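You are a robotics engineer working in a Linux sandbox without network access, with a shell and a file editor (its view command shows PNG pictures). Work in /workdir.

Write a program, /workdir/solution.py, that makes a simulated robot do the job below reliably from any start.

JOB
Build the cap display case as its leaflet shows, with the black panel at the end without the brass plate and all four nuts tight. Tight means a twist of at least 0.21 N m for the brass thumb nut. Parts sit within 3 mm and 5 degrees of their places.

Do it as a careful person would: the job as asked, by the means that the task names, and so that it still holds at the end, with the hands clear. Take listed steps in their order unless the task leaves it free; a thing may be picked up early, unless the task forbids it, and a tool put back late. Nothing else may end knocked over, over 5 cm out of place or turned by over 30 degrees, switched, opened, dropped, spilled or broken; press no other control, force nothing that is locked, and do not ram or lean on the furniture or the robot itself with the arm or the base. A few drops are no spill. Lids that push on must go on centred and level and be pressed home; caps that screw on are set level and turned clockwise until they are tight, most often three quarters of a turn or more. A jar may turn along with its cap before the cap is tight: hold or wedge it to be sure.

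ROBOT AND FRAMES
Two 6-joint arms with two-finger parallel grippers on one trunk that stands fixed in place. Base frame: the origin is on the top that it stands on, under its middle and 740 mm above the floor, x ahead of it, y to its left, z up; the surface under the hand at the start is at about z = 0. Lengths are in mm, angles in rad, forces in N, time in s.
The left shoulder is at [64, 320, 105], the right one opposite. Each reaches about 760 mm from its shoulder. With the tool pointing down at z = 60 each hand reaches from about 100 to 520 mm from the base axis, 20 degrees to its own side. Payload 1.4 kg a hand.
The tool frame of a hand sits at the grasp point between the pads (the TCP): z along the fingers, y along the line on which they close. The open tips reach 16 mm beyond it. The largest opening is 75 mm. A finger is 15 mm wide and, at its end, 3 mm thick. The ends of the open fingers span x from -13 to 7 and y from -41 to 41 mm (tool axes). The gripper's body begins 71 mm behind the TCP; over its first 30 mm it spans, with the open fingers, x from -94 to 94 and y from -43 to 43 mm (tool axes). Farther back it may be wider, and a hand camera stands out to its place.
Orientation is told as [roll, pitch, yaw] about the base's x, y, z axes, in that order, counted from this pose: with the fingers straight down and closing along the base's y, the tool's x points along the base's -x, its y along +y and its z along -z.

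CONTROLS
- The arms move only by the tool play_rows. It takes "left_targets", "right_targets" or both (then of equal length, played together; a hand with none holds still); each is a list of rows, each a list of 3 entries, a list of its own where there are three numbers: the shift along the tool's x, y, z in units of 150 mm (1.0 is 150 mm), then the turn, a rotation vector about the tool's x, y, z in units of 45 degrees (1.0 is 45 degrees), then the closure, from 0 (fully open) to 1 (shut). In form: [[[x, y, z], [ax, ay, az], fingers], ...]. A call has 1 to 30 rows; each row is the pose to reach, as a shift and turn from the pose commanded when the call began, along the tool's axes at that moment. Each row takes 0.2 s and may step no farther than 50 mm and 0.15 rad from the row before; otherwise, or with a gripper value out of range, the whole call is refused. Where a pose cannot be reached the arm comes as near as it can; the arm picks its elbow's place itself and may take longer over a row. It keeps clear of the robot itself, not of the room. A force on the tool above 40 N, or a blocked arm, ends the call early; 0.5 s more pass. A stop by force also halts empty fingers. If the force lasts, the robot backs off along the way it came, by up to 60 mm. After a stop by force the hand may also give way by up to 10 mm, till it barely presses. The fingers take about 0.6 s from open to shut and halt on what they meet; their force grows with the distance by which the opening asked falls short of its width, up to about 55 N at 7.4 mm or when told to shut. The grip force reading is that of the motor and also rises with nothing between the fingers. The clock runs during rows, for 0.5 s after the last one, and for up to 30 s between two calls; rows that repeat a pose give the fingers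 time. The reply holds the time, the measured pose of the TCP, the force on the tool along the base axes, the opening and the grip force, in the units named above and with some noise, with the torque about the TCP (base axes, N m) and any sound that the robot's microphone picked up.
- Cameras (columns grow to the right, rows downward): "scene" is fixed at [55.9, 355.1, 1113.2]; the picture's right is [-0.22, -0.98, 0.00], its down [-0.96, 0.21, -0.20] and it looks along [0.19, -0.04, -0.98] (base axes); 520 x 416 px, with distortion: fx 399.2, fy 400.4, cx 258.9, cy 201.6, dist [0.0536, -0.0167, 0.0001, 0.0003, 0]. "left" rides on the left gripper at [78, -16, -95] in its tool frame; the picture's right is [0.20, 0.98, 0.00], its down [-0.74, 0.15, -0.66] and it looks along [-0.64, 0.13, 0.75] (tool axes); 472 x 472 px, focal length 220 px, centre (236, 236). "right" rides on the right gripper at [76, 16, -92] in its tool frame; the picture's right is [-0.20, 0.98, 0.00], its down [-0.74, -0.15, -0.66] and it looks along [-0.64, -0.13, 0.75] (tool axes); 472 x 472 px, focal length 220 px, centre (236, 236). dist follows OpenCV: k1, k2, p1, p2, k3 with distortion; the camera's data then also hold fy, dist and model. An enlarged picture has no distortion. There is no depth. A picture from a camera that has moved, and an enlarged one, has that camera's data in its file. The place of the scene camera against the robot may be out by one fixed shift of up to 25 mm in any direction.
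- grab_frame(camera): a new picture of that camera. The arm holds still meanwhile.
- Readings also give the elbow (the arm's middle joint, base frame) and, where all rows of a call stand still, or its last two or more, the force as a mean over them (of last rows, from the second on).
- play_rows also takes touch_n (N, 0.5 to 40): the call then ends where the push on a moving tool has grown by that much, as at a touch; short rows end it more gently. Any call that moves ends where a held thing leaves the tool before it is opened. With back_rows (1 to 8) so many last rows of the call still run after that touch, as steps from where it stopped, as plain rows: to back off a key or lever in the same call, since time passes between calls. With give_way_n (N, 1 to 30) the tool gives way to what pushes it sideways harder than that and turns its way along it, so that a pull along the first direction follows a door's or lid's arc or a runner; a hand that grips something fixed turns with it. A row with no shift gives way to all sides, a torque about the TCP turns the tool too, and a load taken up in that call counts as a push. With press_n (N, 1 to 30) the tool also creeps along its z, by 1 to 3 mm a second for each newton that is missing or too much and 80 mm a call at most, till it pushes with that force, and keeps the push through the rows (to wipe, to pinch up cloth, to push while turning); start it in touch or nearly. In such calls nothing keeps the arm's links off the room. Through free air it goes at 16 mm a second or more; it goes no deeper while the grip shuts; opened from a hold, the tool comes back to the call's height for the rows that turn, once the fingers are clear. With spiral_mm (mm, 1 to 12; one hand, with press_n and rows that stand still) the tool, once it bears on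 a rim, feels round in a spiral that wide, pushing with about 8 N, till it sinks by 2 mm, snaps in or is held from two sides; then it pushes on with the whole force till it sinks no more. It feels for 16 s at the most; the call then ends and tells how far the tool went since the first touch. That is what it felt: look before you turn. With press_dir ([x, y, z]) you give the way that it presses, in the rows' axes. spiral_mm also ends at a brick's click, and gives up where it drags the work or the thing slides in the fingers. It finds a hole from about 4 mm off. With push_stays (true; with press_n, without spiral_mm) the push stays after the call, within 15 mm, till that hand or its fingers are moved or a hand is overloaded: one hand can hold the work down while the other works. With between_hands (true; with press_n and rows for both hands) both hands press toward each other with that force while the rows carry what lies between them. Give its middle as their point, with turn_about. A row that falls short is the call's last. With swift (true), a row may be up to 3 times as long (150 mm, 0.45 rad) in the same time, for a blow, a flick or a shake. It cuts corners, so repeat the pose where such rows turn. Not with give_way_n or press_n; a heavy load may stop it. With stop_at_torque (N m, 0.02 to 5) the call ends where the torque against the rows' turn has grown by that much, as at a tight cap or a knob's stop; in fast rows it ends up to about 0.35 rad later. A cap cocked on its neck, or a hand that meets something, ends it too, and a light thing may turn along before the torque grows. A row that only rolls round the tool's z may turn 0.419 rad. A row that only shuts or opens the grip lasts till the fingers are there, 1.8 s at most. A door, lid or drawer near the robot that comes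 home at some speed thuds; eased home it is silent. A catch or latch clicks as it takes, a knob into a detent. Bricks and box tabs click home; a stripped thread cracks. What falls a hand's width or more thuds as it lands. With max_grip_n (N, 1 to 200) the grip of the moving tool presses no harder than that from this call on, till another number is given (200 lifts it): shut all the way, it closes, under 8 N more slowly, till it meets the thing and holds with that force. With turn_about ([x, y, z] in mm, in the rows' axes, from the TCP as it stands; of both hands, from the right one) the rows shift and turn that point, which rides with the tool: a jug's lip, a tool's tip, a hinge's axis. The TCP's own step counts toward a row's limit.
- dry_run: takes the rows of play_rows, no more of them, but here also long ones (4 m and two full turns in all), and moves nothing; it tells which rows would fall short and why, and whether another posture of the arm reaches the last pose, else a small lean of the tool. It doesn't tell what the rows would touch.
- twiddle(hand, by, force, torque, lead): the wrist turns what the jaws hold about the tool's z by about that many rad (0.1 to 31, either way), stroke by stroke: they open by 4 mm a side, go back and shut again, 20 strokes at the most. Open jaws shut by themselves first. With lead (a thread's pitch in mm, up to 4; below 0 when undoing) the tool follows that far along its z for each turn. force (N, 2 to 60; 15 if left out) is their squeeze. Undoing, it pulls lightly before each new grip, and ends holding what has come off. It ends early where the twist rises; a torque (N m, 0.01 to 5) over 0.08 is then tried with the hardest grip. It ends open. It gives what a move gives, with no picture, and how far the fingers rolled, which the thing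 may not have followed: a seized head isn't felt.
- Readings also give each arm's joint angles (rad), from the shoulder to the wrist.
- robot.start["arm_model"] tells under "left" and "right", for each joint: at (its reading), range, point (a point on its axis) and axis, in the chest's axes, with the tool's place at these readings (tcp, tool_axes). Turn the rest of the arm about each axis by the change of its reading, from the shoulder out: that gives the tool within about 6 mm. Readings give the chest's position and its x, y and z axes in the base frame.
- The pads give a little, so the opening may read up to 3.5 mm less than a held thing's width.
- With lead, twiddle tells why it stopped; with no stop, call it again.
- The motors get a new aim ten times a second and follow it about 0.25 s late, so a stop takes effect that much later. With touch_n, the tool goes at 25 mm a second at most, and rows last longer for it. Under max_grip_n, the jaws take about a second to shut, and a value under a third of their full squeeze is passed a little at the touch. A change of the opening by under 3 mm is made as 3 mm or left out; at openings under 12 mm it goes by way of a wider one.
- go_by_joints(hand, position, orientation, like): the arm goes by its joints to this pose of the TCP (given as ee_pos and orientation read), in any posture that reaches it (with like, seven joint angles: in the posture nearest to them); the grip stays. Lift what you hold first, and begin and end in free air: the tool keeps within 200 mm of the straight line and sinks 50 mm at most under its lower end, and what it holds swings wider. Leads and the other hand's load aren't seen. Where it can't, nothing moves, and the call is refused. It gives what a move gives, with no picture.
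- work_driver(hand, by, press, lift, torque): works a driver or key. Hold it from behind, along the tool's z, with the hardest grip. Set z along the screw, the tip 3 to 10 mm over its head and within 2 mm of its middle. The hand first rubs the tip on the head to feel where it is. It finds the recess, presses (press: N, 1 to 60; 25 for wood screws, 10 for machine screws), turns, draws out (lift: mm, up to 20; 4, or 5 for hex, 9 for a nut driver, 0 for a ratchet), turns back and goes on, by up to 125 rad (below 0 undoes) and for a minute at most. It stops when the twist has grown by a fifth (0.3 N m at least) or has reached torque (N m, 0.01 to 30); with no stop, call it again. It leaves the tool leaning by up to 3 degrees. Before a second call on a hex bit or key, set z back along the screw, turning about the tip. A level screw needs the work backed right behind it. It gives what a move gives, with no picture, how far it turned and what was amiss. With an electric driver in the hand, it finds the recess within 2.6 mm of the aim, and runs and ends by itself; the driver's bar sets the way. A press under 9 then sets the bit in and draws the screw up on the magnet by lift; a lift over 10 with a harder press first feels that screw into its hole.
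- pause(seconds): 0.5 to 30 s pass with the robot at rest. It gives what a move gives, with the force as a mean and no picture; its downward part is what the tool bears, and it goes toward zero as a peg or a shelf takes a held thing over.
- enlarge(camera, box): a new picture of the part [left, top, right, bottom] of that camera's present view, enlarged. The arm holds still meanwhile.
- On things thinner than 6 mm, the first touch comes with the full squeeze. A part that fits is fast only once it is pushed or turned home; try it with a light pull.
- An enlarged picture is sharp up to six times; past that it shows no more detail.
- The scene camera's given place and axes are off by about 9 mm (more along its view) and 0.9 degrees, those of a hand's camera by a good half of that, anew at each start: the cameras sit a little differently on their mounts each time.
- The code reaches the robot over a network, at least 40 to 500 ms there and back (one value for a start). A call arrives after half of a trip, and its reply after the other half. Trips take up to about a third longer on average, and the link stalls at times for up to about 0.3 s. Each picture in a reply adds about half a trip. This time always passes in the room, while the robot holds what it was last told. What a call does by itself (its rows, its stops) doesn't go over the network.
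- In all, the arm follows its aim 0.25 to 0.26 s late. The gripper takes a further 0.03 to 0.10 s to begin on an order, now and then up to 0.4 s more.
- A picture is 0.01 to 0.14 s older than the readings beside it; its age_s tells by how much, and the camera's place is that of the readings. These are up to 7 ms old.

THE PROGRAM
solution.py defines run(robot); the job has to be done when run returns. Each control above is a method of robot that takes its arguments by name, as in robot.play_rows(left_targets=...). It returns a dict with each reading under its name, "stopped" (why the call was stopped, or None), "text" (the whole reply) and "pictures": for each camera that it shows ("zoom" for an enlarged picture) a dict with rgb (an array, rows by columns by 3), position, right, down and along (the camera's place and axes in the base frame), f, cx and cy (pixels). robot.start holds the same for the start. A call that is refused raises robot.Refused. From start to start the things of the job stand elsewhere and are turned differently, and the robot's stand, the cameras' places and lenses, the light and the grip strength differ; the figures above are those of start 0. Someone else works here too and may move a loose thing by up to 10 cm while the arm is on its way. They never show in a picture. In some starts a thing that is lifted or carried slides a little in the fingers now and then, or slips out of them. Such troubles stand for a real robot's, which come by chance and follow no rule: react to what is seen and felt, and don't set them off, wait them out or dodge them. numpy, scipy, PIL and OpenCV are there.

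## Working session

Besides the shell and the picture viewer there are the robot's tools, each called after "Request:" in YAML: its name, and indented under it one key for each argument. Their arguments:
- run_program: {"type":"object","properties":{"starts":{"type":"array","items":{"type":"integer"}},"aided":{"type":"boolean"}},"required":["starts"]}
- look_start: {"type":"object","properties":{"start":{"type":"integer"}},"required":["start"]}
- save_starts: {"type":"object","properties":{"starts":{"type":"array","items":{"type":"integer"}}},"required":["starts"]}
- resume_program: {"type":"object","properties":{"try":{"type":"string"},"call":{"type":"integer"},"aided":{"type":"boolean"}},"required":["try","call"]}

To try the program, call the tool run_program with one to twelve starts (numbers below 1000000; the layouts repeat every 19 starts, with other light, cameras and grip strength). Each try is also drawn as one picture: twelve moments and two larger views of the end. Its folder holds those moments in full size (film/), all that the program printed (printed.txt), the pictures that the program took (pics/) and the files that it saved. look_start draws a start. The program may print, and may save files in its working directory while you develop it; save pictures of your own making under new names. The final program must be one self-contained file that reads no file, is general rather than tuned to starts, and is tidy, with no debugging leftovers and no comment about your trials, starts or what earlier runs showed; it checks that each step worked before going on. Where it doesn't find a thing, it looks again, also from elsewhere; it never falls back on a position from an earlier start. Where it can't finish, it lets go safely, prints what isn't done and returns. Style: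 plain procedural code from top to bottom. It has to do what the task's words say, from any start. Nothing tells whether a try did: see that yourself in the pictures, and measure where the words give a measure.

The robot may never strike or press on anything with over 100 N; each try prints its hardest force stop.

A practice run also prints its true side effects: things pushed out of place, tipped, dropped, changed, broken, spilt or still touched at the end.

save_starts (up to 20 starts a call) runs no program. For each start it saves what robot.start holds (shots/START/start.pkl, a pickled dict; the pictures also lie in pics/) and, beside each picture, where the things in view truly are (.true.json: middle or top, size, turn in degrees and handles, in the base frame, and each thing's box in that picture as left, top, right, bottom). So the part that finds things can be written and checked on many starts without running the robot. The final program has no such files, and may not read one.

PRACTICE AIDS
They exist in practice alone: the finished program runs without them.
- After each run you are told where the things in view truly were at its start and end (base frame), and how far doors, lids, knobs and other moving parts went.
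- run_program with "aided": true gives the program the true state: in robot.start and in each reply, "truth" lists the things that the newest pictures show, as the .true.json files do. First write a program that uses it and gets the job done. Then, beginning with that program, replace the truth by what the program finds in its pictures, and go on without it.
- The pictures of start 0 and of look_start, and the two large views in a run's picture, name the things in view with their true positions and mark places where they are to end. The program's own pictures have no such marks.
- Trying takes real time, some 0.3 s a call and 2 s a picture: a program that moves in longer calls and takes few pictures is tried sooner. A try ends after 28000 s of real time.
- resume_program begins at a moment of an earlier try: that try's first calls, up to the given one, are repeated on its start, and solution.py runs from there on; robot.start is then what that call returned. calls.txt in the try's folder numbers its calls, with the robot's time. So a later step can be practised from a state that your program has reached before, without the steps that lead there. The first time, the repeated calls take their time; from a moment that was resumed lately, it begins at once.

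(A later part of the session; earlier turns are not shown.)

```bash
cd /workdir; cat src/p7.py src/p2.py; cat src/dev.py
```

```text
# ---------------------------------------------------------------- choosing a grasp

def room(arm, T, tops):
    """How far the hand's camera and carriage stay from things that stand as high as tops."""
    side = SIDE[arm['hand']]
    balls = np.vstack([[(85, -17.5 * side, -103), (55, -8 * side, -120)], corners((-75, -10), (-32, 0, 32), (-75,))])
    gaps = apply(T, balls)[:, None] - tops
    gaps[..., 2] = np.maximum(gaps[..., 2], 0)
    return norm(gaps).min() - 20


def finger_room(T, opening, tops):
    """How far the open fingertips stay from things that stand higher than they are."""
    tips = apply(T, corners((-3,), (-opening / 2 - 2, opening / 2 + 2), (12,)))
    return norm((tips[:, None] - tops[tops[:, 2] > tips[0, 2]])[..., :2]).min(initial=99) - 9


def ease(arm, T, tops, drop):
    """How easily the hand stays at T and rises straight from there; negative where it can't."""
    return min(min(leeway(arm, up(part * drop) @ T) for part in (0, 0.5, 1)), (room(arm, T, tops) - 4) / 80, 0.3)


def ease_of_taking(arm, kind, T, tops, lift):
    return min(ease(arm, T, tops, lift), finger_room(T, kind['opening'], tops) / 25)


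def pivoted(T, angle):
    """The tool turned about the line on which its pads close, toward upright."""
    return T @ shift(*PADS) @ pose(ry(angle)) @ shift(*-PADS)


def best_pivot(arm, T, tops, drop):
    """The ease of coming down by drop to T with the hand pivoted on its post as suits best, and that angle."""
    angles = np.arange(0, 41, 8) * DEG
    return max((min(ease(arm, pivoted(T, angle), tops, drop), 0.1) - angle / 50, angle) for angle in angles)


def ease_of_putting(arm, kind, T, tops, drop):
    """The ease of coming down to T.  On a post the hand may pivot for the second and the last third of the way."""
    straight, third = ease(arm, T, tops, drop), drop / 3
    if kind is not POST or straight > 0.08:
        return straight
    first = ease(arm, up(2 * third) @ T, tops, third)
    return min(first, *(best_pivot(arm, up(low) @ T, tops, third)[0] for low in (third, 0))) if first > 0 else first


def choose_grasp(arm, kind, place, seat, tops, lift, drop):
    """The best way to take a thing from place and put it at seat: its ease, the grasp, and the seat turned
    by the thing's symmetry.  The hand rises straight by lift at the one and comes down by drop at the other.
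    The arm's whim lets it choose another way that is nearly as good."""
    best = -9, None, None
    for grasp in kind['grasps']:
        x, y, z = apply(grasp, PADS)
        price = 0.06 * np.arccos(-grasp[2, 2]) + np.hypot(x, y) / 2000 + (z - kind['box'][:, 2].max()) / 800
        taking = ease_of_taking(arm, kind, place @ grasp, tops, lift) - price
        for k in range(kind['fold'] if taking > best[0] else 0):
            turned = seat @ flat(0, 0, 2 * np.pi * k / kind['fold'])
            putting = ease_of_putting(arm, kind, turned @ grasp, tops, drop) - price
            worth = min(taking, putting) + 0.02 * (max(taking, putting) - 0.3)
            worth -= max(worth, 0) * arm['whim'] * arm['dice'].random()
            if worth > best[0]:
                best = worth, grasp, turned
    return best


def grips_from_above(handle, ground):
    """Poses of the tool that take a fallen thing by its handle, closing across its axis."""
    headings = np.arctan2(handle[1, 2], handle[0, 2]) + np.arange(0, 360, 15 if handle[2, 2] < -0.7 else 180) * DEG
    return [pointing((*handle[:2, 3], ground + 11 + abs(tilt) / 10), tilt * DEG, heading) @ shift(*-PADS)
            for tilt in range(-35, 41, 5) for heading in headings]


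def ways_of_setting_down(arm, height, tops, source):
    """For each tilt of the hand, its best pose over a free spot of the table near source, with its ease."""
    ways, points = {}, hand_points(arm)
    body = points[points[:, 2] < 0]
    for reach, bearing in itertools.product(range(250, 420, 40), np.arange(-70, 71, 7) * DEG):
        spot = shoulder(arm['hand']) * [1, 1, 0] + rz(bearing) @ [reach, 0, height]
        gap = norm((tops - spot)[:, :2]).min()
        for tilt in range(-30, 91, 5) if gap > 45 and -290 < spot[1] < 580 else ():
            T = pointing(spot, tilt * DEG, bearing) @ shift(*-PADS)
            easy, lowest = min(ease(arm, T, tops, 45), 0.1), apply(T, body)[:, 2].min()
            worth = easy + min(lowest, 30) / 600 + min(gap, 90) / 3000 - norm(spot - source) / 20000
            if easy > 0.02 and lowest > 6 and worth > ways.get(tilt, (-9,))[0]:
                ways[tilt] = worth, T
    return list(ways.values())


def choose_turn(arm, thing, ground, tops):
    """The best way to turn a fallen thing toward upright: its worth, the grasp, and its pose as it is let go."""
    kind, best = thing['kind'], (-9, None, None)
    height, enough = kind['set_down']
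    ways = ways_of_setting_down(arm, height, tops, thing['pose'][:3, 3])
    for handle in thing['pose'] @ kind['handles']:
        for grip in grips_from_above(handle, ground):
            taking = min(ease_of_taking(arm, kind, grip, tops, 45), 0.1) * (1 - arm['whim'] * arm['dice'].random())
            for putting, T in ways if taking > 0.01 else ():
                lean = np.arccos(np.clip((T @ inv(grip) @ handle)[2, 2], -1, 1))
                worth = taking + putting - max(lean, enough) - np.arccos(-grip[2, 2]) / 20
                if worth > best[0] and (kind is NUT or lean < enough):
                    best = worth, inv(thing['pose']) @ grip, T @ inv(grip) @ thing['pose']
    return best
# ---------------------------------------------------------------- moving

FRICTION = np.array([6.0, 8.0, 7.5, 6.0, 5.5, 5.5]) / 1000
STIFFNESS = np.array([80.0, 80.0, 80.0, 10.0, 10.0, 10.0]) * 1000
BACKLASH = 0.0023
ABOVE_ALL = 178.0


def read_pose(reply, hand):
    R = Rotation.from_euler('xyz', reply[hand + '_orientation']).as_matrix() @ DOWN
    return pose(R, reply[hand + '_ee_pos'])


def camera_pose(picture):
    axes = np.array([picture['right'], picture['down'], picture['along']]).T
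    return pose(Rotation.from_matrix(axes).as_matrix(), picture['position'])


def new_arm(robot, hand):
    """An arm's state.  'fault' holds the errors of its stand (6), joints (6) and camera mount (6)."""
    tool = read_pose(robot.start, hand)
    q = inverse(hand, tool)
    return dict(robot=robot, hand=hand, lens=inv(tool) @ camera_pose(robot.start['pictures'][hand]),
                fault=np.zeros(18), sent=tool, q=q, aim=q, way=np.zeros(6), bias=np.zeros(6),
                grip=0.0, width=robot.start[hand + '_gripper_width'], thing=None, whim=0.0,
                dice=np.random.default_rng(1))


def sag(q):
    """How far the gears yield to the arm's weight, by their spring and their backlash."""
    fore, pitch = q[1] + q[2] - np.pi / 2, q[1] + q[2] + q[3] - np.pi
    wrist, swing = -1.8 * np.sin(pitch), -0.66 * np.sin(q[4]) * np.cos(pitch)
    elbow = wrist + 5.4 * np.cos(fore) + 1.5 * np.sin(fore)
    lean = elbow + 8.9 * np.sin(q[1])
    return np.array([0, 0.62 * lean + 4.6 * (np.tanh((lean + 0.5) / 0.4) - 1), 1.1 * elbow, 3.6 * wrist,
                     8.4 * swing + 1.55 * np.tanh(swing / 0.03), 0]) / 1000


def tool_at(arm, q, fault=None):
    """Where the tool truly is at these joint readings."""
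    fault = arm['fault'] if fault is None else fault
    return nudge(fault[:6]) @ forward(arm['hand'], q + fault[6:12] + sag(q))


def lens_at(arm, q, fault=None):
    fault = arm['fault'] if fault is None else fault
    return tool_at(arm, q, fault) @ arm['lens'] @ nudge(fault[12:])


def joints_for(arm, T):
    q = inverse(arm['hand'], inv(nudge(arm['fault'][:6])) @ T) - arm['fault'][6:12]
    return q - sag(q - sag(q - sag(q)))


def tool_now(arm):
    return tool_at(arm, arm['q'])


def tool_aim(arm):
    return tool_at(arm, arm['aim'])


def joint_ends(arm):
    """The lowest and highest readings of the joints: an end is met by the reading or by the true angle."""
    errors = arm['fault'][6:12]
    return LOW + np.maximum(0.02 - errors, 0), HIGH - np.maximum(0.02 + errors, 0)


def leeway(arm, T):
    """The least angle left to any joint's end at this pose; negative where it can't be taken."""
    q = joints_for(arm, T)
    if np.isnan(q[0]):
        return -1.0
    low, high = joint_ends(arm)
    return min((q - low).min(), (high - q).min(), self_clearance(arm['hand'], q) / 150)


def hand_points(arm):
    """The corners of the hand and of what it holds, which may hang a little low, in the tool's frame."""
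    load = [apply(arm['held'] @ up(z), arm['thing']['kind']['box']) for z in (0, -12) if arm['thing']]
    return np.vstack(hand_parts(arm['width']) + [camera_box(arm['hand'])] + load)


def take_reading(arm, tool):
    """Keeps the joint angles; the base joint's link follows its motor with backlash."""
    q = inverse(arm['hand'], tool)
    q[0] = np.clip(arm['q'][0], q[0] - BACKLASH, q[0] + BACKLASH)
    arm['q'] = q


def take_reply(arm, reply):
    hand = arm['hand']
    take_reading(arm, read_pose(reply, hand))
    arm['width'] = reply[hand + '_gripper_width']
    arm['force'], arm['torque'] = np.array(reply[hand + '_ft_force']), np.array(reply[hand + '_wrist_torque'])


def restart_command(arm):
    """Sets the commanded pose anew to where the arm is, so that later rows count from a known pose."""
    hand = arm['hand']
    T = forward(hand, np.clip(arm['q'], LOW, HIGH))
    angles = Rotation.from_matrix(T[:3, :3] @ DOWN).as_euler('xyz')
    try:
        take_reply(arm, arm['robot'].go_by_joints(hand=hand, position=T[:3, 3].tolist(), orientation=angles.tolist()))
    except arm['robot'].Refused:
        pass
    arm['sent'], arm['aim'], arm['way'], arm['bias'] = T, arm['q'], np.zeros(6), np.zeros(6)


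def give(arm, q, point, force):
    """How far the soft joints have to be led for this point of the tool to push with force."""
    here = apply(forward(arm['hand'], q), point)
    slopes = [(apply(forward(arm['hand'], q + 1e-4 * change), point) - here) / 1e-4 for change in np.eye(6)]
    return np.array(slopes) @ force / STIFFNESS


def play(arm, path, push=0.0, **options):
    """Plays joint angles, a row each, leading every joint by its friction and by push."""
    hand, poses, sent, (low, high) = arm['hand'], [], arm['sent'], joint_ends(arm)
    for q in path:
        if np.isnan(q[0]):
            raise Trouble('a pose is out of reach')
        arm['way'] = np.clip(arm['way'] + (q - arm['aim']) / 0.003, -1, 1)
        arm['aim'] = q
        lead = arm['bias'] + arm['way'] * FRICTION + push
        goal = forward(hand, np.clip(q + lead, low - 0.025, high + 0.025))
        step = six_of(inv(sent) @ goal)
        count = int(max(norm(step[:3]) / 0.145, norm(step[3:]) / 48)) + 1
        poses += [between(sent, goal, (k + 1) / count) for k in range(count)]
        sent = goal
    for first in range(0, len(poses), 30):
        steps = [six_of(inv(arm['sent']) @ T) for T in poses[first:first + 30]]
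        rows = [[(s[3:] / 150).tolist(), (s[:3] / (np.pi / 4)).tolist(), arm['grip']] for s in steps]
        reply = arm['robot'].play_rows(**{hand + '_targets': rows}, **options)
        arm['sent'] = poses[first + len(rows) - 1]
        take_reply(arm, reply)
        if reply['stopped'] or any('out of reach' in key for key in reply):
            restart_command(arm)
            if reply['stopped']:
                raise Trouble(f"the arm was {reply['stopped']}")
            if norm((tool_now(arm) - tool_at(arm, path[-1]))[:3, 3]) > 25:
                raise Trouble('a pose is out of reach')
            return


def eased(count):
    return (1 - np.cos(np.pi * np.arange(1, count + 1) / count)) / 2


def glide(arm, goal, step=15.0, rest=0):
    """Moves the tool along a straight line."""
    start = tool_aim(arm)
    change = six_of(inv(start) @ goal)
    count = int(1.5 * max(norm(change[3:]), 300 * norm(change[:3])) / step) + 1
    path = [joints_for(arm, between(start, goal, part)) for part in eased(count)]
    play(arm, path + path[-1:] * rest)


def raised(arm, q, floor):
    """The joint angles with the shoulder leant back, then the elbow opened, till hand and load are above floor."""
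    q, points = q.copy(), hand_points(arm)
    while apply(tool_at(arm, q), points)[:, 2].min() < floor and q[2] > LOW[2]:
        q[1 if q[1] > -0.8 else 2] -= 0.01
    return q


def drawn_in(arm, q, reach=290.0):
    """Joint angles that hold the tool as q does, but no farther out than reach."""
    T = tool_at(arm, q)
    out = T[:2, 3] - shoulder(arm['hand'])[:2]
    for radius in np.arange(reach, norm(out), 20.0):
        nearer = shift(*(out * (radius / norm(out) - 1)), 0) @ T
        if leeway(arm, nearer) > 0.02:
            return joints_for(arm, nearer)
    return q


def travel(arm, goal, step=40.0, rest=0, floor=ABOVE_ALL):
    """Goes by the joints to the joint angles goal, over everything on the table and drawn in while it swings."""
    stops = [arm['aim'], raised(arm, arm['aim'], floor), raised(arm, goal, floor), goal]
    if abs(goal[0] - arm['aim'][0]) > 0.3:
        stops[2:2] = [drawn_in(arm, stops[1]), drawn_in(arm, stops[2])]
    path = []
    for k, (start, end) in enumerate(zip(stops, stops[1:])):
        if abs(end - start).max() > 1e-6:
            count = int(1.3 * norm((end - start) * [400, 400, 350, 300, 250, 250]) / step) + 1
            leg = [start + part * (end - start) for part in eased(count)]
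            path += [raised(arm, q, floor) for q in leg] if 0 < k < len(stops) - 2 else leg
    play(arm, path + [goal] * rest)


def straight_above(arm, T):
    """The pose over T at which the hand and its load clear everything, or as near to that as the arm gets."""
    points = hand_points(arm)
    while apply(T, points)[:, 2].min() < ABOVE_ALL and leeway(arm, up(4) @ T) > 0.01:
        T = up(4) @ T
    return T


def rise(arm):
    here = tool_aim(arm)
    above = straight_above(arm, here)
    if above is not here:
        glide(arm, above)


def go_to(arm, goal):
    """Rises, crosses over everything on the table and comes straight down to goal."""
    points = hand_points(arm)
    if norm((apply(tool_aim(arm), points) - apply(goal, points))[:, :2]).max() > 8:
        rise(arm)
        start, end = tool_aim(arm), straight_above(arm, goal)
        line = [between(start, end, part) for part in np.linspace(0, 1, 20)]
        if all(leeway(arm, T) > 0 and apply(T, points)[:, 2].min() > ABOVE_ALL - 2 for T in line):
            glide(arm, end, 25)
        else:
            travel(arm, joints_for(arm, end), 25 if arm['thing'] else 40)
    glide(arm, goal, 12, rest=1)


def trim(arm, gain=0.7):
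    """After a move: leads each joint from now on by what it has fallen short of its aim."""
    arm['bias'] = arm['bias'] + gain * (arm['aim'] - arm['q'])


def settle(arm, goal, near=1.0, points=PADS[None]):
    """Brings the tool to goal in free air, till these points of it are that near to their places sideways."""
    if abs(joints_for(arm, goal) - arm['aim']).max() > 1e-6:
        glide(arm, goal, 5, rest=1)
    bias = arm['bias']
    for k in range(14):
        miss = apply(tool_now(arm), points) - apply(goal, points)
        if DEV.get('talk'): log('settle', k, miss, 'aim', arm['aim'].round(3) * 1000, 'off', (arm['q'] - arm['aim']) * 1000, 'bias', arm['bias'] * 1000, arm['force'], arm['torque'])  # dev
        if norm(miss * [1, 1, 0.35]).max() < near * (1 + k / 20):
            break
        if norm(miss).max() > (8 if k > 3 else 30):
            log('MISS', k, miss)
            arm['bias'] = bias
            raise Trouble('something is in the way')
        lead = 0.8 * (arm['aim'] - arm['q'])
        way = np.clip(arm['way'] + lead / FRICTION, -1, 1) if k else arm['way']
        arm['bias'], arm['way'] = arm['bias'] + lead - (way - arm['way']) * FRICTION, way
        play(arm, [arm['aim']] * 2)
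    DEV['settle'].append((near, k, norm(miss * [1, 1, 0.35]).max()))


def relax(arm):
    """Takes the lead off the joints, so that the hand neither pushes nor pulls."""
    bias = arm['bias']
    for part in (0.6, 0.3, 0) if abs(bias).max() > 0.04 else (0,):
        arm['aim'], arm['bias'], arm['way'] = arm['q'], part * bias, np.zeros(6)
        play(arm, [arm['aim']] * 2)


def set_grip(arm, width, force=200):
    """Opens the fingers to width, or shuts them with force for a width of 0."""
    arm['grip'] = 1.0 if width == 0 else float(np.clip(1 - width / 75.5, 0, 1))
    play(arm, [arm['aim']] * 2, max_grip_n=force)


import pickle, os, time, sys
np.set_printoptions(precision=2, suppress=True, linewidth=200)
DEV = dict(calls=0, truth={}, t0=time.time(), settle=[], n=0)
def log(*a):
    with open('out.txt', 'a') as f: print('[%d]' % DEV['calls'], *a, file=f)
class Proxy:
    def __init__(s, r):
        s.r = r; s.start = r.start; s.Refused = r.Refused; s.note(r.start)
        DEV['true0'] = DEV['truth'].get('case plinth', [None])[0]
    def note(s, r):
        new = {}
        for t in r.get('truth') or []: new.setdefault(t['name'], []).append(t)
        DEV['truth'].update(new)
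    def __getattr__(s, n):
        f = getattr(s.r, n)
        def g(**k):
            DEV['calls'] += 1
            r = f(**k)
            DEV['last'] = r; s.note(r)
            if r.get('stopped'): log('STOPPED', n, r['stopped'])
            for key in r:
                if 'out of reach' in key or 'sound' in key or 'heard' in key: log('NOTE', key, r[key])
            return r
        return g
NAMES = {'plinth': 'case plinth', 'plinth with posts': 'case plinth', 'case': 'case plinth', 'lid': 'case lid', 'nut': 'brass thumb nut', 'cap block': 'cap block', 'post': 'slotted post', 'short panel': 'short panel', 'black panel': 'back panel', 'long panel': 'long panel'}
def true_of(kind, T):
    p = DEV.get('true0')
    if not p or 'frame' not in DEV or NAMES[kind['name']] not in DEV['truth']: return ''
    M = DEV['frame'] @ inv(flat(*p['centre'][:2], np.radians(p['yaw'] + 90)))
    c = apply(T, kind['box'].mean(0))
    t = min(DEV['truth'][NAMES[kind['name']]], key=lambda t: norm(apply(M, t['centre']) - c))
    return 'err%s' % (apply(M, t['centre']) - c)[:2].round(0)
def pack(shots):
    return [dict(s, hidden=np.packbits(s['hidden']), pictures=[dict(p, rgb=cv2.imencode('.jpg', p['rgb'], [1, 95])[1]) for p in s['pictures']]) for s in shots]
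def keep(tag, shots, **more):
    pickle.dump(dict(shots=pack(shots), **more), open('k%04d_%s.pkl' % (DEV['calls'], tag), 'wb'))
def check(tag, kind, T, agree, shots, guess, **more):
    d = six_of(inv(guess) @ T)
    log(tag, kind['name'], T[:3, 3].round(1), 'd', (d[:3] / DEG).round(1), d[3:].round(1), 'yaw %.1f' % (yaw_of(T) / DEG), 'lean', (T[:2, 2] / DEG).round(1), 'agree %.2f' % agree, true_of(kind, T))
    if kind['name'] == 'plinth': more['shape'] = kind['shape']
    keep(tag + '_' + kind['name'].split()[0], shots, T=T, guess=guess, kind=kind['name'], **more)
def kinds(): return {k['name']: k for k in (PLINTH, LID, NUT, BLOCK, POST, SHORT, BLACK, LONG)}
def checkpoint(job, k):
    class P(pickle.Pickler):
        def persistent_id(s, o):
            if isinstance(o, Proxy): return 'robot'
            if isinstance(o, dict) and 'pattern' in o: return o['name']
    with open('state%d.pkl' % k, 'wb') as f: P(f).dump((job, k, {x: DEV.get(x) for x in ('calls', 'frame', 'true0')}))
    log('CHECKPOINT', k, 'real %.0f s' % (time.time() - DEV['t0']))
def load_state(path, robot=None):
    class U(pickle.Unpickler):
        def persistent_load(s, i): return robot if i == 'robot' else kinds().get(i, PLINTH)
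    job, k, dev = U(open(path, 'rb')).load()
    for t in job['things']: t.setdefault('built', False)
    for h in SIDE: job[h].setdefault('whim', 0.0)
    for t in job['things']:
        if t['built'] and (t['kind'] is POST or t['kind'] is LID):
            place = (inv(job['case']['pose']) @ t['pose'])[:3, 3]
            add_to_case(job, post_shape(2.0) if t['kind'] is POST else frame_shape(), place)
    return job, k, dev
def restore(job, robot):
    if not RESUME: return 0
    old, k, dev = load_state(RESUME, robot)
    job.update(old); DEV.update(dev)
    if 'scene picture' not in job:
        job['scene picture'] = pickle.load(open('/workdir/shots/%s/start.pkl' % RESUME.split('start')[1].split('/')[0], 'rb'))['pictures']['scene']
    if k > 1: job.setdefault('lid pose', the_lid(job)['pose'])
    if k > 1 and 'stands' not in job and os.path.exists(RESUME.rsplit('/', 1)[0] + '/state2.pkl'):
        job['stands'] = np.vstack([apply(t['pose'], t['kind']['tops']) for t in load_state(RESUME.rsplit('/', 1)[0] + '/state2.pkl')[0]['things'] if t['pose'][2, 3] > 100]) * [1, 1, 0] + [0, 0, 25]
    return k + ('/027_' in RESUME and k > 15)
def finish():
    pickle.dump((DEV['settle'], DEV.get('stiff')), open('settle.pkl', 'wb'))
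    print('calls', DEV['calls'], 'real %.0f' % (time.time() - DEV['t0']))


def resync(job, robot):
    for h in SIDE:
        a = job[h]; a['q'] = inverse(h, read_pose(robot.start, h)); a['width'] = robot.start[h + '_gripper_width']
        a['grip'] = 1.0 if a['width'] < 3 else float(np.clip(1 - a['width'] / 75.5, 0, 1))
        restart_command(a)


def dev_look(job, tag):
    if not DEV.get('look'): return
    arm = job['left']
    shot = shoot(arm, [apply(tool_now(arm), corners((-20, 20), (-45, 45), (0, 20)))])
    keep('look_' + tag, [shot])
    log('LOOK', tag, [(t['name'], t['centre'], t['yaw'], t['tilt'], t['foot_top_z']) for t in DEV['last'].get('truth') or [] if 'panel' in t['name'] and t['tilt'] > 4 or 'holder' in t['name']])


def new_stands(job):
    old = load_state(RESUME.rsplit('/', 1)[0] + '/state2.pkl')[0]
    job['stands'] = np.vstack([apply(t['pose'], t['kind']['stand']) for t in old['things'] if 'stand' in t['kind']]) * [1, 1, 0] + [0, 0, 28]


def install_drops(job, low=15, high=200):
    global play
    real, done = play, set()
    rng = np.random.default_rng(int(abs(job['left']['q']).sum() * 1e5))
    def dropping(arm, path, push=0.0, **options):
        thing = arm['thing']
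        key = sum(t['built'] for t in job['things'])
        if thing and 'dark' in thing['kind'] and key not in done and len(path) > 4:
            moved = [norm((tool_at(arm, q) - tool_aim(arm))[:2, 3]) for q in path]
            if moved[-1] > 80:
                done.add(key)
                far = rng.uniform(low, high)
                k = next((i for i, m in enumerate(moved) if m > far), len(path) - 2)
                real(arm, path[:k + 1], push, **options)
                T = tool_now(arm) @ arm['held']
                set_grip(arm, 14); set_grip(arm, 0)
                pic = arm['robot'].grab_frame(camera='scene')
                log('DROPPED', thing['kind']['name'], '%.0f' % moved[k], 'at', (inv(job['case']['pose']) @ T)[:3, 3].round(), 'yaw %.0f' % ((yaw_of(T) - yaw_of(job['case']['pose'])) / DEG))
                shoot(arm)
                log('LANDED', [(t['name'], t['centre'], t['yaw'], t['tilt'], t['foot_top_z']) for r in (pic, DEV['last']) for t in r.get('truth') or [] if 'panel' in t['name'] and t['tilt'] > 5][:2])
                raise Trouble('dropped for practice')
        return real(arm, path, push, **options)
    play = dropping
```

```bash
cd /workdir; for s in 0 1 3 4 5 6 7 8 9 10 11; do echo "=== $s"; grep -E "DROPPED|LANDED|FALLEN|PUSH|ARC|TROUBLE|TOUCH" runs/046_start$s/out.txt | cut -c1-230 | uniq | head -24; done
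```

```text
=== 0
[1026] DROPPED short panel 170 at [ -9.  96. 315.] yaw -57
[1027] LANDED [('short panel', [211.0, 317.0, 21.0], 84.0, 90, [0.0, 41.0]), ('short panel', [211.0, 317.0, 21.0], 84.0, 90, [0.0, 41.0])]
[1027] TROUBLE dropped for practice
[1150] FALLEN inner [-19. 143.   2.  38. 295.  38.] outer [-130.  184.    5.  -74.  336.   41.]
[1150] TROUBLE the fallen short panel lies where it can't be stood up
[1212] FALLEN inner [-18. 143.   1.  38. 295.  38.] outer [-130.  184.    2.  -74.  336.   39.]
[1212] TROUBLE the fallen short panel lies where it can't be stood up
[1274] FALLEN inner [-18. 144.   2.  37. 296.  40.] outer [-130.  184.    1.  -75.  336.   39.]
[1274] TROUBLE the fallen short panel lies where it can't be stood up
[1335] FALLEN inner [-19. 143.   2.  36. 295.  39.] outer [-131.  184.    2.  -75.  336.   39.]
[1335] TROUBLE the fallen short panel lies where it can't be stood up
[1396] FALLEN inner [-19. 142.   3.  37. 294.  39.] outer [-130.  183.    2.  -74.  335.   39.]
[1396] TROUBLE the fallen short panel lies where it can't be stood up
[1460] FALLEN inner [-18. 143.   2.  38. 295.  39.] outer [-130.  184.    3.  -74.  336.   40.]
[1460] TROUBLE the fallen short panel lies where it can't be stood up
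=== 1
[1026] DROPPED short panel 97 at [ 73. 149. 313.] yaw -38
[1027] LANDED [('short panel', [371.0, 244.0, 79.0], -67.0, 34, [-1.0, 159.0]), ('short panel', [371.0, 244.0, 79.0], -67.0, 34, [-1.0, 159.0])]
[1027] TROUBLE dropped for practice
[1431] FALLEN inner [ 67. 178.   2.  90.  23.  55.] outer [121. 220.  99. 145.  64. 152.]
[1431] TROUBLE the fallen short panel lies where it can't be stood up
[1492] FALLEN inner [ 66. 178.   3.  90.  23.  57.] outer [118. 220. 102. 142.  65. 156.]
[1492] TROUBLE the fallen short panel lies where it can't be stood up
[1554] FALLEN inner [ 67. 178.   2.  90.  23.  57.] outer [118. 220. 101. 141.  65. 155.]
[1554] TROUBLE the fallen short panel lies where it can't be stood up
[1619] FALLEN inner [ 66. 179.   3.  89.  24.  58.] outer [117. 222. 102. 140.  66. 157.]
[1619] TROUBLE the fallen short panel lies where it can't be stood up
[1683] FALLEN inner [ 66. 178.   3.  89.  23.  56.] outer [118. 220. 101. 141.  65. 155.]
[1683] TROUBLE the fallen short panel lies where it can't be stood up
[1746] FALLEN inner [ 67. 178.   2.  88.  23.  57.] outer [119. 220. 101. 141.  65. 155.]
[1746] TROUBLE the fallen short panel lies where it can't be stood up
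=== 3
[1090] DROPPED short panel 45 at [ 79. 224. 312.] yaw -21
[1091] LANDED [('short panel', [316.0, 258.0, 18.0], -4.0, 79, [0.0, 36.0]), ('short panel', [316.0, 258.0, 18.0], -4.0, 79, [0.0, 36.0])]
[1091] TROUBLE dropped for practice
[1243] FALLEN inner [111.  74.  35. -46. 127.  23.] outer [150. 184.  13.  -7. 237.   1.]
[1243] PUSH -1 36 0.043 tip [81.05 77.19 26.89] tilt 32 best x 100
[1249] TOUCH [ 0.5   0.42 -2.68] [-0.4  0.1  0.8]
[1312] FALLEN inner [125. 102.  29. -38. 134.  23.] outer [148. 217.   8. -15. 249.   2.]
[1312] PUSH -1 53 0.042 tip [ 70.34 105.5   24.  ] tilt 32 best x 101
[1319] TOUCH [ 0.56 -0.44 -0.09] [ 0.3 -0.9  1.6]
[1380] FALLEN inner [132. 119.   2. -33. 140.   1.] outer [147. 237.   2. -18. 258.   2.]
[1380] PUSH 1 14 0.042 tip [ 13.45 261.08   0.  ] tilt 13 best x 64
[1386] TOUCH [-0.66 -0.09  0.23] [ 0.4 -0.1  6.1]
[1390] ARC [  9.37 109.46 111.4 ] [-0.2  1.5 -1.9]
[1532] DROPPED black panel 202 at [ 56.  99. 311.] yaw -82
[1533] LANDED [('short panel', [162.0, 60.0, 84.0], -76.0, 180, [24.0, 143.0]), ('back panel', [259.0, 259.0, 17.0], -61.0, 88, [0.0, 34.0])]
[1533] TROUBLE dropped for practice
[1647] FALLEN inner [-38.  75.  32. -79. 234.   7.] outer [ 77. 104.  26.  36. 263.   2.]
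[1647] TROUBLE the fallen black panel lies where it can't be stood up
[1700] FALLEN inner [-39.  76.  32. -80. 235.   7.] outer [ 76. 105.  27.  35. 264.   3.]
[1700] TROUBLE the fallen black panel lies where it can't be stood up
[1751] FALLEN inner [-39.  75.  31. -80. 234.   7.] outer [ 76. 104.  27.  35. 263.   2.]
[1751] TROUBLE the fallen black panel lies where it can't be stood up
[1802] FALLEN inner [-39.  75.  33. -80. 234.   8.] outer [ 77. 104.  27.  35. 263.   3.]
[1802] TROUBLE the fallen black panel lies where it can't be stood up
=== 4
[1108] DROPPED short panel 117 at [ 99. 210. 311.] yaw -30
[1109] LANDED [('short panel', [331.0, 281.0, 2.0], 13.0, 90, [0.0, 3.0]), ('short panel', [331.0, 281.0, 2.0], 13.0, 90, [0.0, 3.0])]
[1109] TROUBLE dropped for practice
[1233] FALLEN inner [156. 120.   4. -10. 119.   3.] outer [155. 238.   2. -11. 238.   1.]
[1233] PUSH 1 57 0.071 tip [ 76.19 245.18   0.  ] tilt 13 best x 72
[1239] TOUCH [-1.22  0.12  1.5 ] [0.  0.2 5.6]
[1243] ARC [ 74.08 105.77 108.55] [-2.7  1.  -0.4]
[1369] FALLEN inner [155. 116.   2. -11. 116.   2.] outer [155. 235.   2. -11. 235.   2.]
[1369] PUSH 1 57 0.064 tip [ 68.21 242.     0.  ] tilt 23 best x 72
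[1375] TOUCH [ 0.84 -0.64  1.46] [0.2 0.4 5.9]
[1379] ARC [ 61.37 111.88 108.64] [-3.2  1.3  0.5]
[1529] DROPPED black panel 152 at [102. 205. 317.] yaw -49
[1530] LANDED [('short panel', [154.0, 60.0, 84.0], -78.0, 180, [24.0, 143.0]), ('back panel', [300.0, 267.0, 17.0], -14.0, 82, [0.0, 33.0])]
[1530] TROUBLE dropped for practice
[1643] FALLEN inner [-60. 157.  19.  88.  82.  31.] outer [ -6. 261.   1. 142. 186.  14.]
[1643] PUSH -1 56 0.054 tip [73.71 81.83 24.25] tilt 32 best x 81
[1649] TOUCH [0.73 0.65 0.85] [-1.3  1.2  5.2]
[1697] FALLEN inner [-51. 165.   1. 110. 122.   2.] outer [-20. 280.   1. 141. 237.   1.]
[1697] PUSH 1 54 0.065 tip [ 56.82 266.67   0.  ] tilt 23 best x 61
[1703] TOUCH [-0.11  0.89  1.6 ] [-1.7  0.1  9.5]
[1707] ARC [ 50.34 107.23 108.64] [-1.9  1.2 -1.2]
[1839] DROPPED long panel 138 at [ 58. 344. 317.] yaw -15
[1840] LANDED [('short panel', [154.0, 60.0, 84.0], -78.0, 180, [24.0, 143.0]), ('back panel', [441.0, 124.0, 84.0], -77.0, 180, [24.0, 143.0])]
[1840] TROUBLE dropped for practice
=== 5
[1067] DROPPED short panel 69 at [ 87. 198. 315.] yaw -25
[1068] LANDED [('short panel', [385.0, 316.0, 18.0], 14.0, 74, [0.0, 36.0]), ('short panel', [385.0, 316.0, 18.0], 14.0, 74, [0.0, 36.0])]
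[1068] TROUBLE dropped for practice
[1242] FALLEN inner [ 46. 132.   1. 212. 130.   2.] outer [ 47. 247.  35. 213. 244.  35.]
[1242] PUSH 1 27 0.040 tip [ 86.67 252.95  30.78] tilt 23 best x 130
[1249] TOUCH [ 0.07 -0.01 -2.45] [-0.1 -0.3  2.6]
[1253] ARC [ 78.74 110.62 106.05] [-1.3  1.9 -0.5]
[1398] DROPPED black panel 160 at [ 76. 137. 312.] yaw -67
[1399] LANDED [('back panel', [233.0, 248.0, 18.0], -97.0, 93, [0.0, 36.0]), ('back panel', [233.0, 248.0, 18.0], -97.0, 93, [0.0, 36.0])]
[1399] TROUBLE dropped for practice
[1513] FALLEN inner [-11.  63.  33.  52. 215.   8.] outer [-121.  108.   27.  -58.  260.    2.]
[1513] TROUBLE the fallen black panel lies where it can't be stood up
[1564] FALLEN inner [-10.  64.  33.  52. 216.   9.] outer [-120.  107.   28.  -59.  260.    3.]
[1564] TROUBLE the fallen black panel lies where it can't be stood up
[1615] FALLEN inner [-10.  65.  33.  51. 217.   9.] outer [-120.  108.   26.  -59.  261.    2.]
[1615] TROUBLE the fallen black panel lies where it can't be stood up
[1664] FALLEN inner [-10.  64.  34.  52. 217.   9.] outer [-120.  108.   28.  -59.  260.    3.]
[1664] TROUBLE the fallen black panel lies where it can't be stood up
[1716] FALLEN inner [-10.  64.  34.  51. 216.   9.] outer [-121.  108.   27.  -59.  260.    2.]
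[1716] TROUBLE the fallen black panel lies where it can't be stood up
[1768] FALLEN inner [-10.  64.  33.  52. 216.   9.] outer [-121.  108.   27.  -59.  260.    2.]
[1768] TROUBLE the fallen black panel lies where it can't be stood up
=== 6
[1070] DROPPED short panel 122 at [ 28. 135. 312.] yaw -50
[1071] LANDED [('short panel', [131.0, 293.0, 90.0], -163.0, 90, [0.0, 180.0]), ('short panel', [131.0, 293.0, 90.0], -163.0, 90, [0.0, 180.0])]
[1071] TROUBLE dropped for practice
[1198] FALLEN inner [-163.  188.   -0.  -11.  121.   -1.] outer [-114.  297.    3.   37.  229.    2.]
[1198] PUSH 1 21 -0.005 tip [  1.18 252.43   0.  ] tilt 13 best x -39
[1204] TOUCH [-0.15 -0.15  1.69] [-0.5 -0.3  8.8]
[1208] ARC [ -1.37 107.59 111.19] [-1.4  1.7 -1.2]
[1331] FALLEN inner [-123.  242.    2.   -5.  125.   -1.] outer [-41. 324.  31.  77. 207.  28.]
[1331] PUSH 1 24 0.053 tip [ 37.36 252.98  24.66] tilt 23 best x 18
[1338] TOUCH [ 0.02  0.35 -2.86] [ 0.4 -1.3  2.8]
[1342] ARC [ 30.15 107.32 108.65] [-1.4  1.1 -0.2]
[1467] FALLEN inner [-128.  236.    3.   -8.  122.    2.] outer [-46. 322.   3.  74. 208.   3.]
[1467] TROUBLE the fallen short panel is out of reach
[1530] FALLEN inner [-127.  236.    3.   -8.  121.    0.] outer [-45. 322.   4.  75. 206.   1.]
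[1530] TROUBLE the fallen short panel is out of reach
[1592] FALLEN inner [-128.  235.    1.   -8.  121.    1.] outer [-46. 321.   3.  74. 207.   2.]
[1592] TROUBLE the fallen short panel is out of reach
[1655] FALLEN inner [-127.  235.    0.   -7.  120.    1.] outer [-45. 321.  -1.  75. 206.  -0.]
[1655] TROUBLE the fallen short panel is out of reach
[1718] FALLEN inner [-128.  235.    3.   -7.  121.    2.] outer [-46. 321.   3.  75. 207.   2.]
[1718] TROUBLE the fallen short panel is out of reach
[1783] FALLEN inner [-127.  235.    1.   -7.  120.    1.] outer [-45. 321.   3.  75. 206.   2.]
[1783] TROUBLE the fallen short panel is out of reach
=== 7
[1043] DROPPED short panel 64 at [ 47. 203. 309.] yaw -21
[1044] LANDED [('short panel', [287.0, 235.0, 19.0], -5.0, 79, [0.0, 38.0]), ('short panel', [287.0, 235.0, 19.0], -5.0, 79, [0.0, 38.0])]
[1044] TROUBLE dropped for practice
[1171] FALLEN inner [-74. 118.  22.  83.  66.  34.] outer [-36. 228.  -0. 121. 176.  12.]
[1171] PUSH -1 34 0.059 tip [67.85 63.54 26.45] tilt 32 best x 68
[1182] TOUCH [1.7  1.68 4.57] [-2.6  3.8 12. ]
[1244] FALLEN inner [-63. 128.   8. 102. 116.   8.] outer [-55. 247.   3. 111. 235.   2.]
[1244] TROUBLE the fallen short panel is out of reach
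[1322] FALLEN inner [-62. 129.   2. 104. 116.   3.] outer [-53. 248.   2. 113. 235.   3.]
[1322] TROUBLE the fallen short panel is out of reach
[1388] FALLEN inner [-62. 131.  -0. 103. 118.   0.] outer [-53. 249.   4. 112. 237.   5.]
[1388] TROUBLE the fallen short panel is out of reach
[1452] FALLEN inner [-63. 129.   4. 102. 117.   2.] outer [-54. 248.   4. 112. 235.   2.]
[1452] TROUBLE the fallen short panel is out of reach
[1517] FALLEN inner [-62. 125.  -2. 104. 114.   1.] outer [-53. 244.   1. 113. 232.   4.]
[1517] TROUBLE the fallen short panel is out of reach
[1580] FALLEN inner [-62. 131.  -1. 104. 119.  -0.] outer [-53. 250.  -1. 113. 237.   0.]
[1580] TROUBLE the fallen short panel is out of reach
=== 8
[1071] DROPPED short panel 178 at [ 15. 134. 311.] yaw -54
[1072] LANDED [('short panel', [135.0, 292.0, 86.0], 170.0, 90, [0.0, 171.0]), ('short panel', [135.0, 292.0, 86.0], 170.0, 90, [0.0, 171.0])]
[1072] TROUBLE dropped for practice
[1195] FALLEN inner [-157.  219.    1.   -2.  159.    3.] outer [-114.  330.    3.   41.  269.    6.]
[1195] PUSH 1 19 0.041 tip [ 11.67 287.91   0.  ] tilt 23 best x -36
[1201] TOUCH [-0.98 -0.23 -0.72] [-1.3 -0.6  6.3]
[1205] ARC [  2.19 111.71 107.1 ] [-1.   0.9 -1.3]
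[1326] FALLEN inner [-170.  221.    2.  -38.  120.    4.] outer [-98. 316.   3.  34. 214.   6.]
[1326] PUSH 1 37 0.068 tip [-28.59 269.66   0.  ] tilt 6 best x -32
[1332] TOUCH [-0.19 -0.15 -0.24] [0.  0.2 4.1]
[1336] ARC [-28.69 107.39 111.73] [-1.1  1.7 -0.3]
[1462] FALLEN inner [-176.  214.    1.  -40.  119.    3.] outer [-108.  312.    2.   28.  217.    4.]
[1462] PUSH 1 34 0.066 tip [-23.67 260.08   0.  ] tilt 6 best x -40
[1468] TOUCH [-0.7   0.16 -0.36] [1.1 0.  5.5]
[1472] ARC [-25.33 106.45 111.69] [-0.7  0.1  0.5]
[1596] FALLEN inner [-143.  248.    4.  -33.  124.    3.] outer [-54. 327.   3.  56. 203.   2.]
[1596] TROUBLE the fallen short panel lies where it can't be stood up
[1659] FALLEN inner [-144.  250.    4.  -33.  127.    2.] outer [-55. 330.   3.  56. 206.   2.]
[1659] TROUBLE the fallen short panel lies where it can't be stood up
[1721] FALLEN inner [-143.  249.    3.  -33.  125.    1.] outer [-54. 328.   4.  56. 204.   2.]
[1721] TROUBLE the fallen short panel lies where it can't be stood up
[1783] FALLEN inner [-144.  249.    3.  -33.  125.    2.] outer [-55. 328.   3.  56. 204.   2.]
[1783] TROUBLE the fallen short panel lies where it can't be stood up
[1846] FALLEN inner [-144.  250.    3.  -34.  126.    3.] outer [-55. 329.   3.  55. 205.   3.]
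=== 9
[496] TROUBLE the nut is no longer in its place
[610] TROUBLE the arm was stopped in row 11 (right hand): the held thing left the tool; the commanded pose is now the measured one
[1144] DROPPED short panel 197 at [-76.  89. 309.] yaw -63
[1145] LANDED [('short panel', [216.0, 321.0, 19.0], 23.0, 90, [0.0, 38.0]), ('short panel', [216.0, 321.0, 19.0], 23.0, 90, [0.0, 38.0])]
[1145] TROUBLE dropped for practice
[1271] FALLEN inner [-128.  169.    3.   33.  196.   36.] outer [-147.  287.    4.   13.  313.   37.]
[1271] TROUBLE the fallen short panel is out of reach
[1334] FALLEN inner [-128.  170.    3.   33.  197.   34.] outer [-148.  287.    4.   13.  314.   34.]
[1334] TROUBLE the fallen short panel is out of reach
[1397] FALLEN inner [-128.  169.    3.   33.  196.   32.] outer [-148.  287.    5.   13.  314.   33.]
[1397] TROUBLE the fallen short panel is out of reach
[1473] FALLEN inner [-128.  169.    3.   33.  196.   34.] outer [-148.  287.    5.   12.  314.   36.]
[1473] TROUBLE the fallen short panel is out of reach
[1535] FALLEN inner [-128.  170.    2.   32.  197.   34.] outer [-148.  287.    4.   12.  314.   36.]
[1535] TROUBLE the fallen short panel is out of reach
[1598] FALLEN inner [-128.  169.    3.   33.  196.   36.] outer [-148.  287.    4.   13.  313.   37.]
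[1598] TROUBLE the fallen short panel is out of reach
=== 10
[1143] DROPPED short panel 96 at [ 92. 173. 313.] yaw -32
[1144] LANDED [('short panel', [390.0, 327.0, 20.0], 6.0, 72, [0.0, 39.0]), ('short panel', [390.0, 327.0, 20.0], 6.0, 72, [0.0, 39.0])]
[1144] TROUBLE dropped for practice
[1271] FALLEN inner [ 53. 166.   2. 218. 144.   1.] outer [ 68. 278.  38. 233. 256.  37.]
[1271] PUSH 1 12 -0.005 tip [ 68.09 284.83  34.16] tilt 32 best x 150
[1277] TOUCH [1.89 0.39 0.5 ] [-0.8 -0.9  2.3]
[1281] ARC [ 56.56 109.79 104.88] [-0.1  1.2 -1.3]
[1408] FALLEN inner [ 63. 125.   1. 230. 127.   1.] outer [ 62. 240.  30. 228. 242.  31.]
[1408] PUSH 1 20 0.041 tip [ 93.84 247.78  26.51] tilt 23 best x 145
[1414] TOUCH [ 0.92 -0.57 -3.06] [ 0.3 -0.2  1.8]
[1418] ARC [ 87.73 108.68 106.51] [-1.7  1.  -1.9]
[1543] FALLEN inner [231. 119.   3.  64. 116.   2.] outer [228. 238.   3.  62. 235.   3.]
[1543] PUSH 1 20 0.030 tip [ 70.15 242.49   0.  ] tilt 13 best x 145
[1549] TOUCH [0.49 0.1  1.08] [-0.3 -0.4  5.7]
[1553] ARC [ 67.94 107.   109.27] [-2.   0.7 -1.3]
[1678] FALLEN inner [ 65. 116.   1. 231. 116.   2.] outer [ 65. 235.   2. 231. 235.   3.]
[1678] PUSH 1 19 0.026 tip [ 80.44 242.31   0.  ] tilt 32 best x 148
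[1684] TOUCH [0.62 0.18 0.68] [-1.6 -0.5  7.1]
[1688] ARC [ 70.41 111.63 104.14] [-1.4  1.7 -1.1]
[1834] DROPPED black panel 160 at [100. 146. 315.] yaw -63
[1835] LANDED [('back panel', [350.0, 284.0, 73.0], -55.0, 14, [0.0, 146.0]), ('back panel', [350.0, 284.0, 73.0], -55.0, 14, [0.0, 146.0])]
[1835] TROUBLE dropped for practice
[2523] TROUBLE the black panel is not to be seen
[3254] TROUBLE the black panel is not to be seen
=== 11
[523] TROUBLE the nut is no longer in its place
[1068] DROPPED short panel 45 at [ 18. 180. 313.] yaw -24
[1069] LANDED [('short panel', [315.0, 280.0, 23.0], 6.0, 71, [0.0, 47.0]), ('short panel', [315.0, 280.0, 23.0], 6.0, 71, [0.0, 47.0])]
[1069] TROUBLE dropped for practice
[1197] FALLEN inner [-50. 135.   1. 115. 117.   8.] outer [-39. 247.  40. 126. 229.  47.]
[1197] TROUBLE the fallen short panel is out of reach
[1259] FALLEN inner [-50. 136.   2. 115. 119.   8.] outer [-40. 248.  41. 125. 231.  47.]
[1259] TROUBLE the fallen short panel is out of reach
[1324] FALLEN inner [-51. 135.   1. 114. 117.   7.] outer [-40. 247.  41. 125. 228.  47.]
[1324] TROUBLE the fallen short panel is out of reach
[1389] FALLEN inner [-50. 135.   1. 115. 117.   7.] outer [-40. 246.  41. 125. 228.  47.]
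[1389] TROUBLE the fallen short panel is out of reach
[1454] FALLEN inner [-51. 135.   1. 114. 117.   7.] outer [-40. 247.  40. 125. 229.  46.]
[1454] TROUBLE the fallen short panel is out of reach
[1519] FALLEN inner [-50. 135.   1. 115. 117.   8.] outer [-39. 247.  39. 126. 229.  46.]
[1519] TROUBLE the fallen short panel is out of reach
```

```bash
cd /workdir; grep -n -A60 "STEP 2" runs/046_start2/out.txt | cut -c1-220 | head -120
```

```text
49:[485] STEP 2 gathering the nuts
50-[491] hover nut [ 196.4 -282.6   -0. ] d [ 0. -0.  0.] [ 2.1  0.  -0. ] yaw -0.1 lean [-0. -0.] agree 0.19 err[-68. -40.]
51-[491] TROUBLE the nut is no longer in its place
52-[505] locate lid [274.8 -77.5  -0.7] d [ 0.2 -0.  -0. ] [-0.2  1.2 -0.4] yaw -6.3 lean [-0.   0.1] agree 0.93 err[-1. -1.]
53-[514] collar 0.89
54-[514] locate nut [ 194.9 -282.5   17.7] d [180.  -0.   0.] [ 0.5  0.2 17.7] yaw 32.4 lean [ 0. -0.] agree 0.10 err[-67. -40.]
55-[524] collar 0.59
56-[524] locate nut [ 314.8 -269.9    1.2] d [ 0.  -0.  -0.9] [-0.1 -0.2  1.2] yaw -0.9 lean [-0. -0.] agree 0.86 err[-1.  1.]
57-[533] collar 0.63
58-[533] locate nut [ 377.9 -329.1    0.3] d [ 0. -0. -0.] [ 0.2 -0.3  0.3] yaw -0.2 lean [-0. -0.] agree 0.95 err[-2.  0.]
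59-[543] collar 0.60
60-[543] locate nut [ 484.5 -251.4    1. ] d [-0. -0.  0.] [-0.6  1.   1. ] yaw 0.0 lean [-0.  0.] agree 0.63 err[-1. -1.]
61-[543] collar 0.60
62-[543] locate nut [ 484.5 -251.4    1. ] d [-0.  -0.  -0.1] [-0.2  1.4  1. ] yaw -0.0 lean [-0.  0.] agree 0.63 err[-1. -1.]
63-[543] SURVEY nut 10 [  64.33  324.33 -412.65 -152.65   -0.  ] (0, 147.2, 24.0)
64-[574] collar 0.60
65-[574] locate nut [ 128.4 -323.8   -0.3] d [-0.   0.   0.1] [ 0.1 -1.2 -0.3] yaw -0.0 lean [0. 0.] agree 0.95 err[-0.  1.]
66-[579] hover nut [ 315.7 -269.5    0. ] d [-0. -0. -0.] [0.9 0.4 0. ] yaw -0.9 lean [-0.  0.] agree 0.91 err[-2.  1.]
67-[582] gripped 26.7 [-0.    0.08  0.01 -0.12 -0.24  0.95]
68-[583] lifted [-1.49  0.08 -1.93] [ 0.5  0.1 -1.5] 26.7
69-[583] low way
70-[588] lower 7.4 [[-0.8, 1.4, 7.4]] [-0.4  0.8  0.4] 26.7
71-[589] lower 0.7 [[-0.6, 0.5, 0.7]] [-0.5 -0.2 -0.1] 26.7
72-[599] hover nut [ 378.4 -329.     0. ] d [ 0. -0.  0.] [0.5 0.  0. ] yaw -0.2 lean [-0. -0.] agree 0.93 err[-2.  0.]
73-[606] gripped 26.7 [-0.23  0.01 -0.13  0.06  0.    0.95]
74-[607] lifted [ 0.02  1.6  -2.68] [-0.1 -0.2 -1.5] 26.7
75-[607] low way
76-[613] lower 5.0 [[-1.4, -1.0, 5.0]] [-0.8 -1.3 -0.8] 26.7
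77-[614] lower -0.9 [[-0.3, 0.4, -0.9]] [-0.2 -0.7  1.2] 26.7
78-[623] hover nut [ 486.  -251.5    0.1] d [-0. -0.  0.] [ 1.5 -0.2  0.1] yaw -0.0 lean [-0.  0.] agree 0.92 err[-3. -1.]
79-[628] gripped 25.1 [-0.02 -0.11  0.01  0.56  0.66  1.73]
80-[629] lifted [-1.25 -0.06 -4.28] [-0.5  0.9 -0.7] 25.1
81-[629] low way
82-[633] lower 8.9 [[0.7, 0.2, 8.9]] [ 0.5 -0.3  0.4] 25.1
83-[634] lower -1.0 [[0.5, 0.3, -1.0]] [-0.3 -0.1  0.4] 25.1
84-[640] NOTE right hand out of reach, approached as far as the arm can row 30 (row 30: the arm would meet the robot's body; short by 4.0 mm and 0.017 rad)
85-[642] NOTE right hand out of reach, approached as far as the arm can row 1 (row 1: the arm would meet the robot's body; short by 8.0 mm and 0.035 rad)
86-[645] hover nut [ 129.9 -323.7   -0. ] d [-0. -0. -0.] [ 1.5  0.1 -0. ] yaw -0.0 lean [-0.  0.] agree 0.48 err[-2.  1.]
87-[646] NOTE right hand out of reach, approached as far as the arm can row 3 (row 3: the arm would meet the robot's body; short by 12.0 mm and 0.017 rad)
88-[647] TROUBLE a pose is out of reach
89-[660] locate lid [274.8 -78.   -0.8] d [0.  0.  0.2] [ 0.1 -0.5 -0.1] yaw -6.1 lean [0. 0.] agree 0.91 err[-1. -0.]
90-[669] collar 0.62
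91-[669] locate nut [ 207.9 -117.     3.1] d [ 0.   0.  -1.4] [-2.4  2.1  0.6] yaw -7.5 lean [0. 0.] agree 0.69 err[-1.  0.]
92-[669] collar 0.62
93-[669] locate nut [ 207.9 -117.     3.1] d [ 0.   0.  -1.2] [0.2 0.7 0.6] yaw -7.3 lean [ 0. -0.] agree 0.69 err[-1.  0.]
94-[678] collar 0.64
95-[678] locate nut [219.3 -21.9   3.2] d [ 0. -0.  0.] [-2.2  0.5  0.8] yaw -51.1 lean [-0.  0.] agree 0.91 err[-1.  1.]
96-[688] collar 0.61
97-[688] locate nut [ 329.6 -130.3    3.5] d [-0. -0.  0.] [1.8 0.5 1.1] yaw 68.9 lean [-0.  0.] agree 0.95 err[-1.  1.]
98-[697] collar 0.60
99-[697] locate nut [ 128.5 -323.6    0.7] d [-0.   0.   0.1] [-1.4  0.1  0.7] yaw 0.1 lean [0. 0.] agree 0.95 err[-0.  1.]
100-[699] NOTE right hand out of reach, approached as far as the arm can row 25 (row 25: the arm would meet the robot's body; short by 12.0 mm and 0.052 rad)
101-[701] NOTE right hand out of reach, approached as far as the arm can row 1 (row 1: the arm would meet the robot's body; short by 7.0 mm and 0.035 rad)
102-[704] hover nut [ 130.2 -324.    -0. ] d [ 0.  0. -0.] [ 1.7 -0.4 -0. ] yaw 0.1 lean [ 0. -0.] agree 0.46 err[-2.  2.]
103-[705] NOTE right hand out of reach, approached as far as the arm can row 2 (row 2: the arm would meet the robot's body; short by 7.0 mm and 0.017 rad)
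104-[706] TROUBLE a pose is out of reach
105-[719] locate lid [274.2 -78.   -0.3] d [-0.1  0.1 -0. ] [-0.6 -0.   0.5] yaw -6.1 lean [0.1 0.1] agree 0.87 err[-1. -0.]
106-[729] collar 0.59
107-[729] locate nut [ 208.1 -117.7    3.9] d [ 0.  -0.  -0.3] [ 1.  -0.7  0.9] yaw -7.8 lean [0.1 0.1] agree 0.90 err[-1.  1.]
108-[738] collar 0.60
109-[738] locate nut [218.5 -21.9   3.6] d [ 0.   0.  -0.1] [-0.1 -0.2  0.7] yaw -51.2 lean [0.1 0.1] agree 0.93 err[-1.  1.]
```

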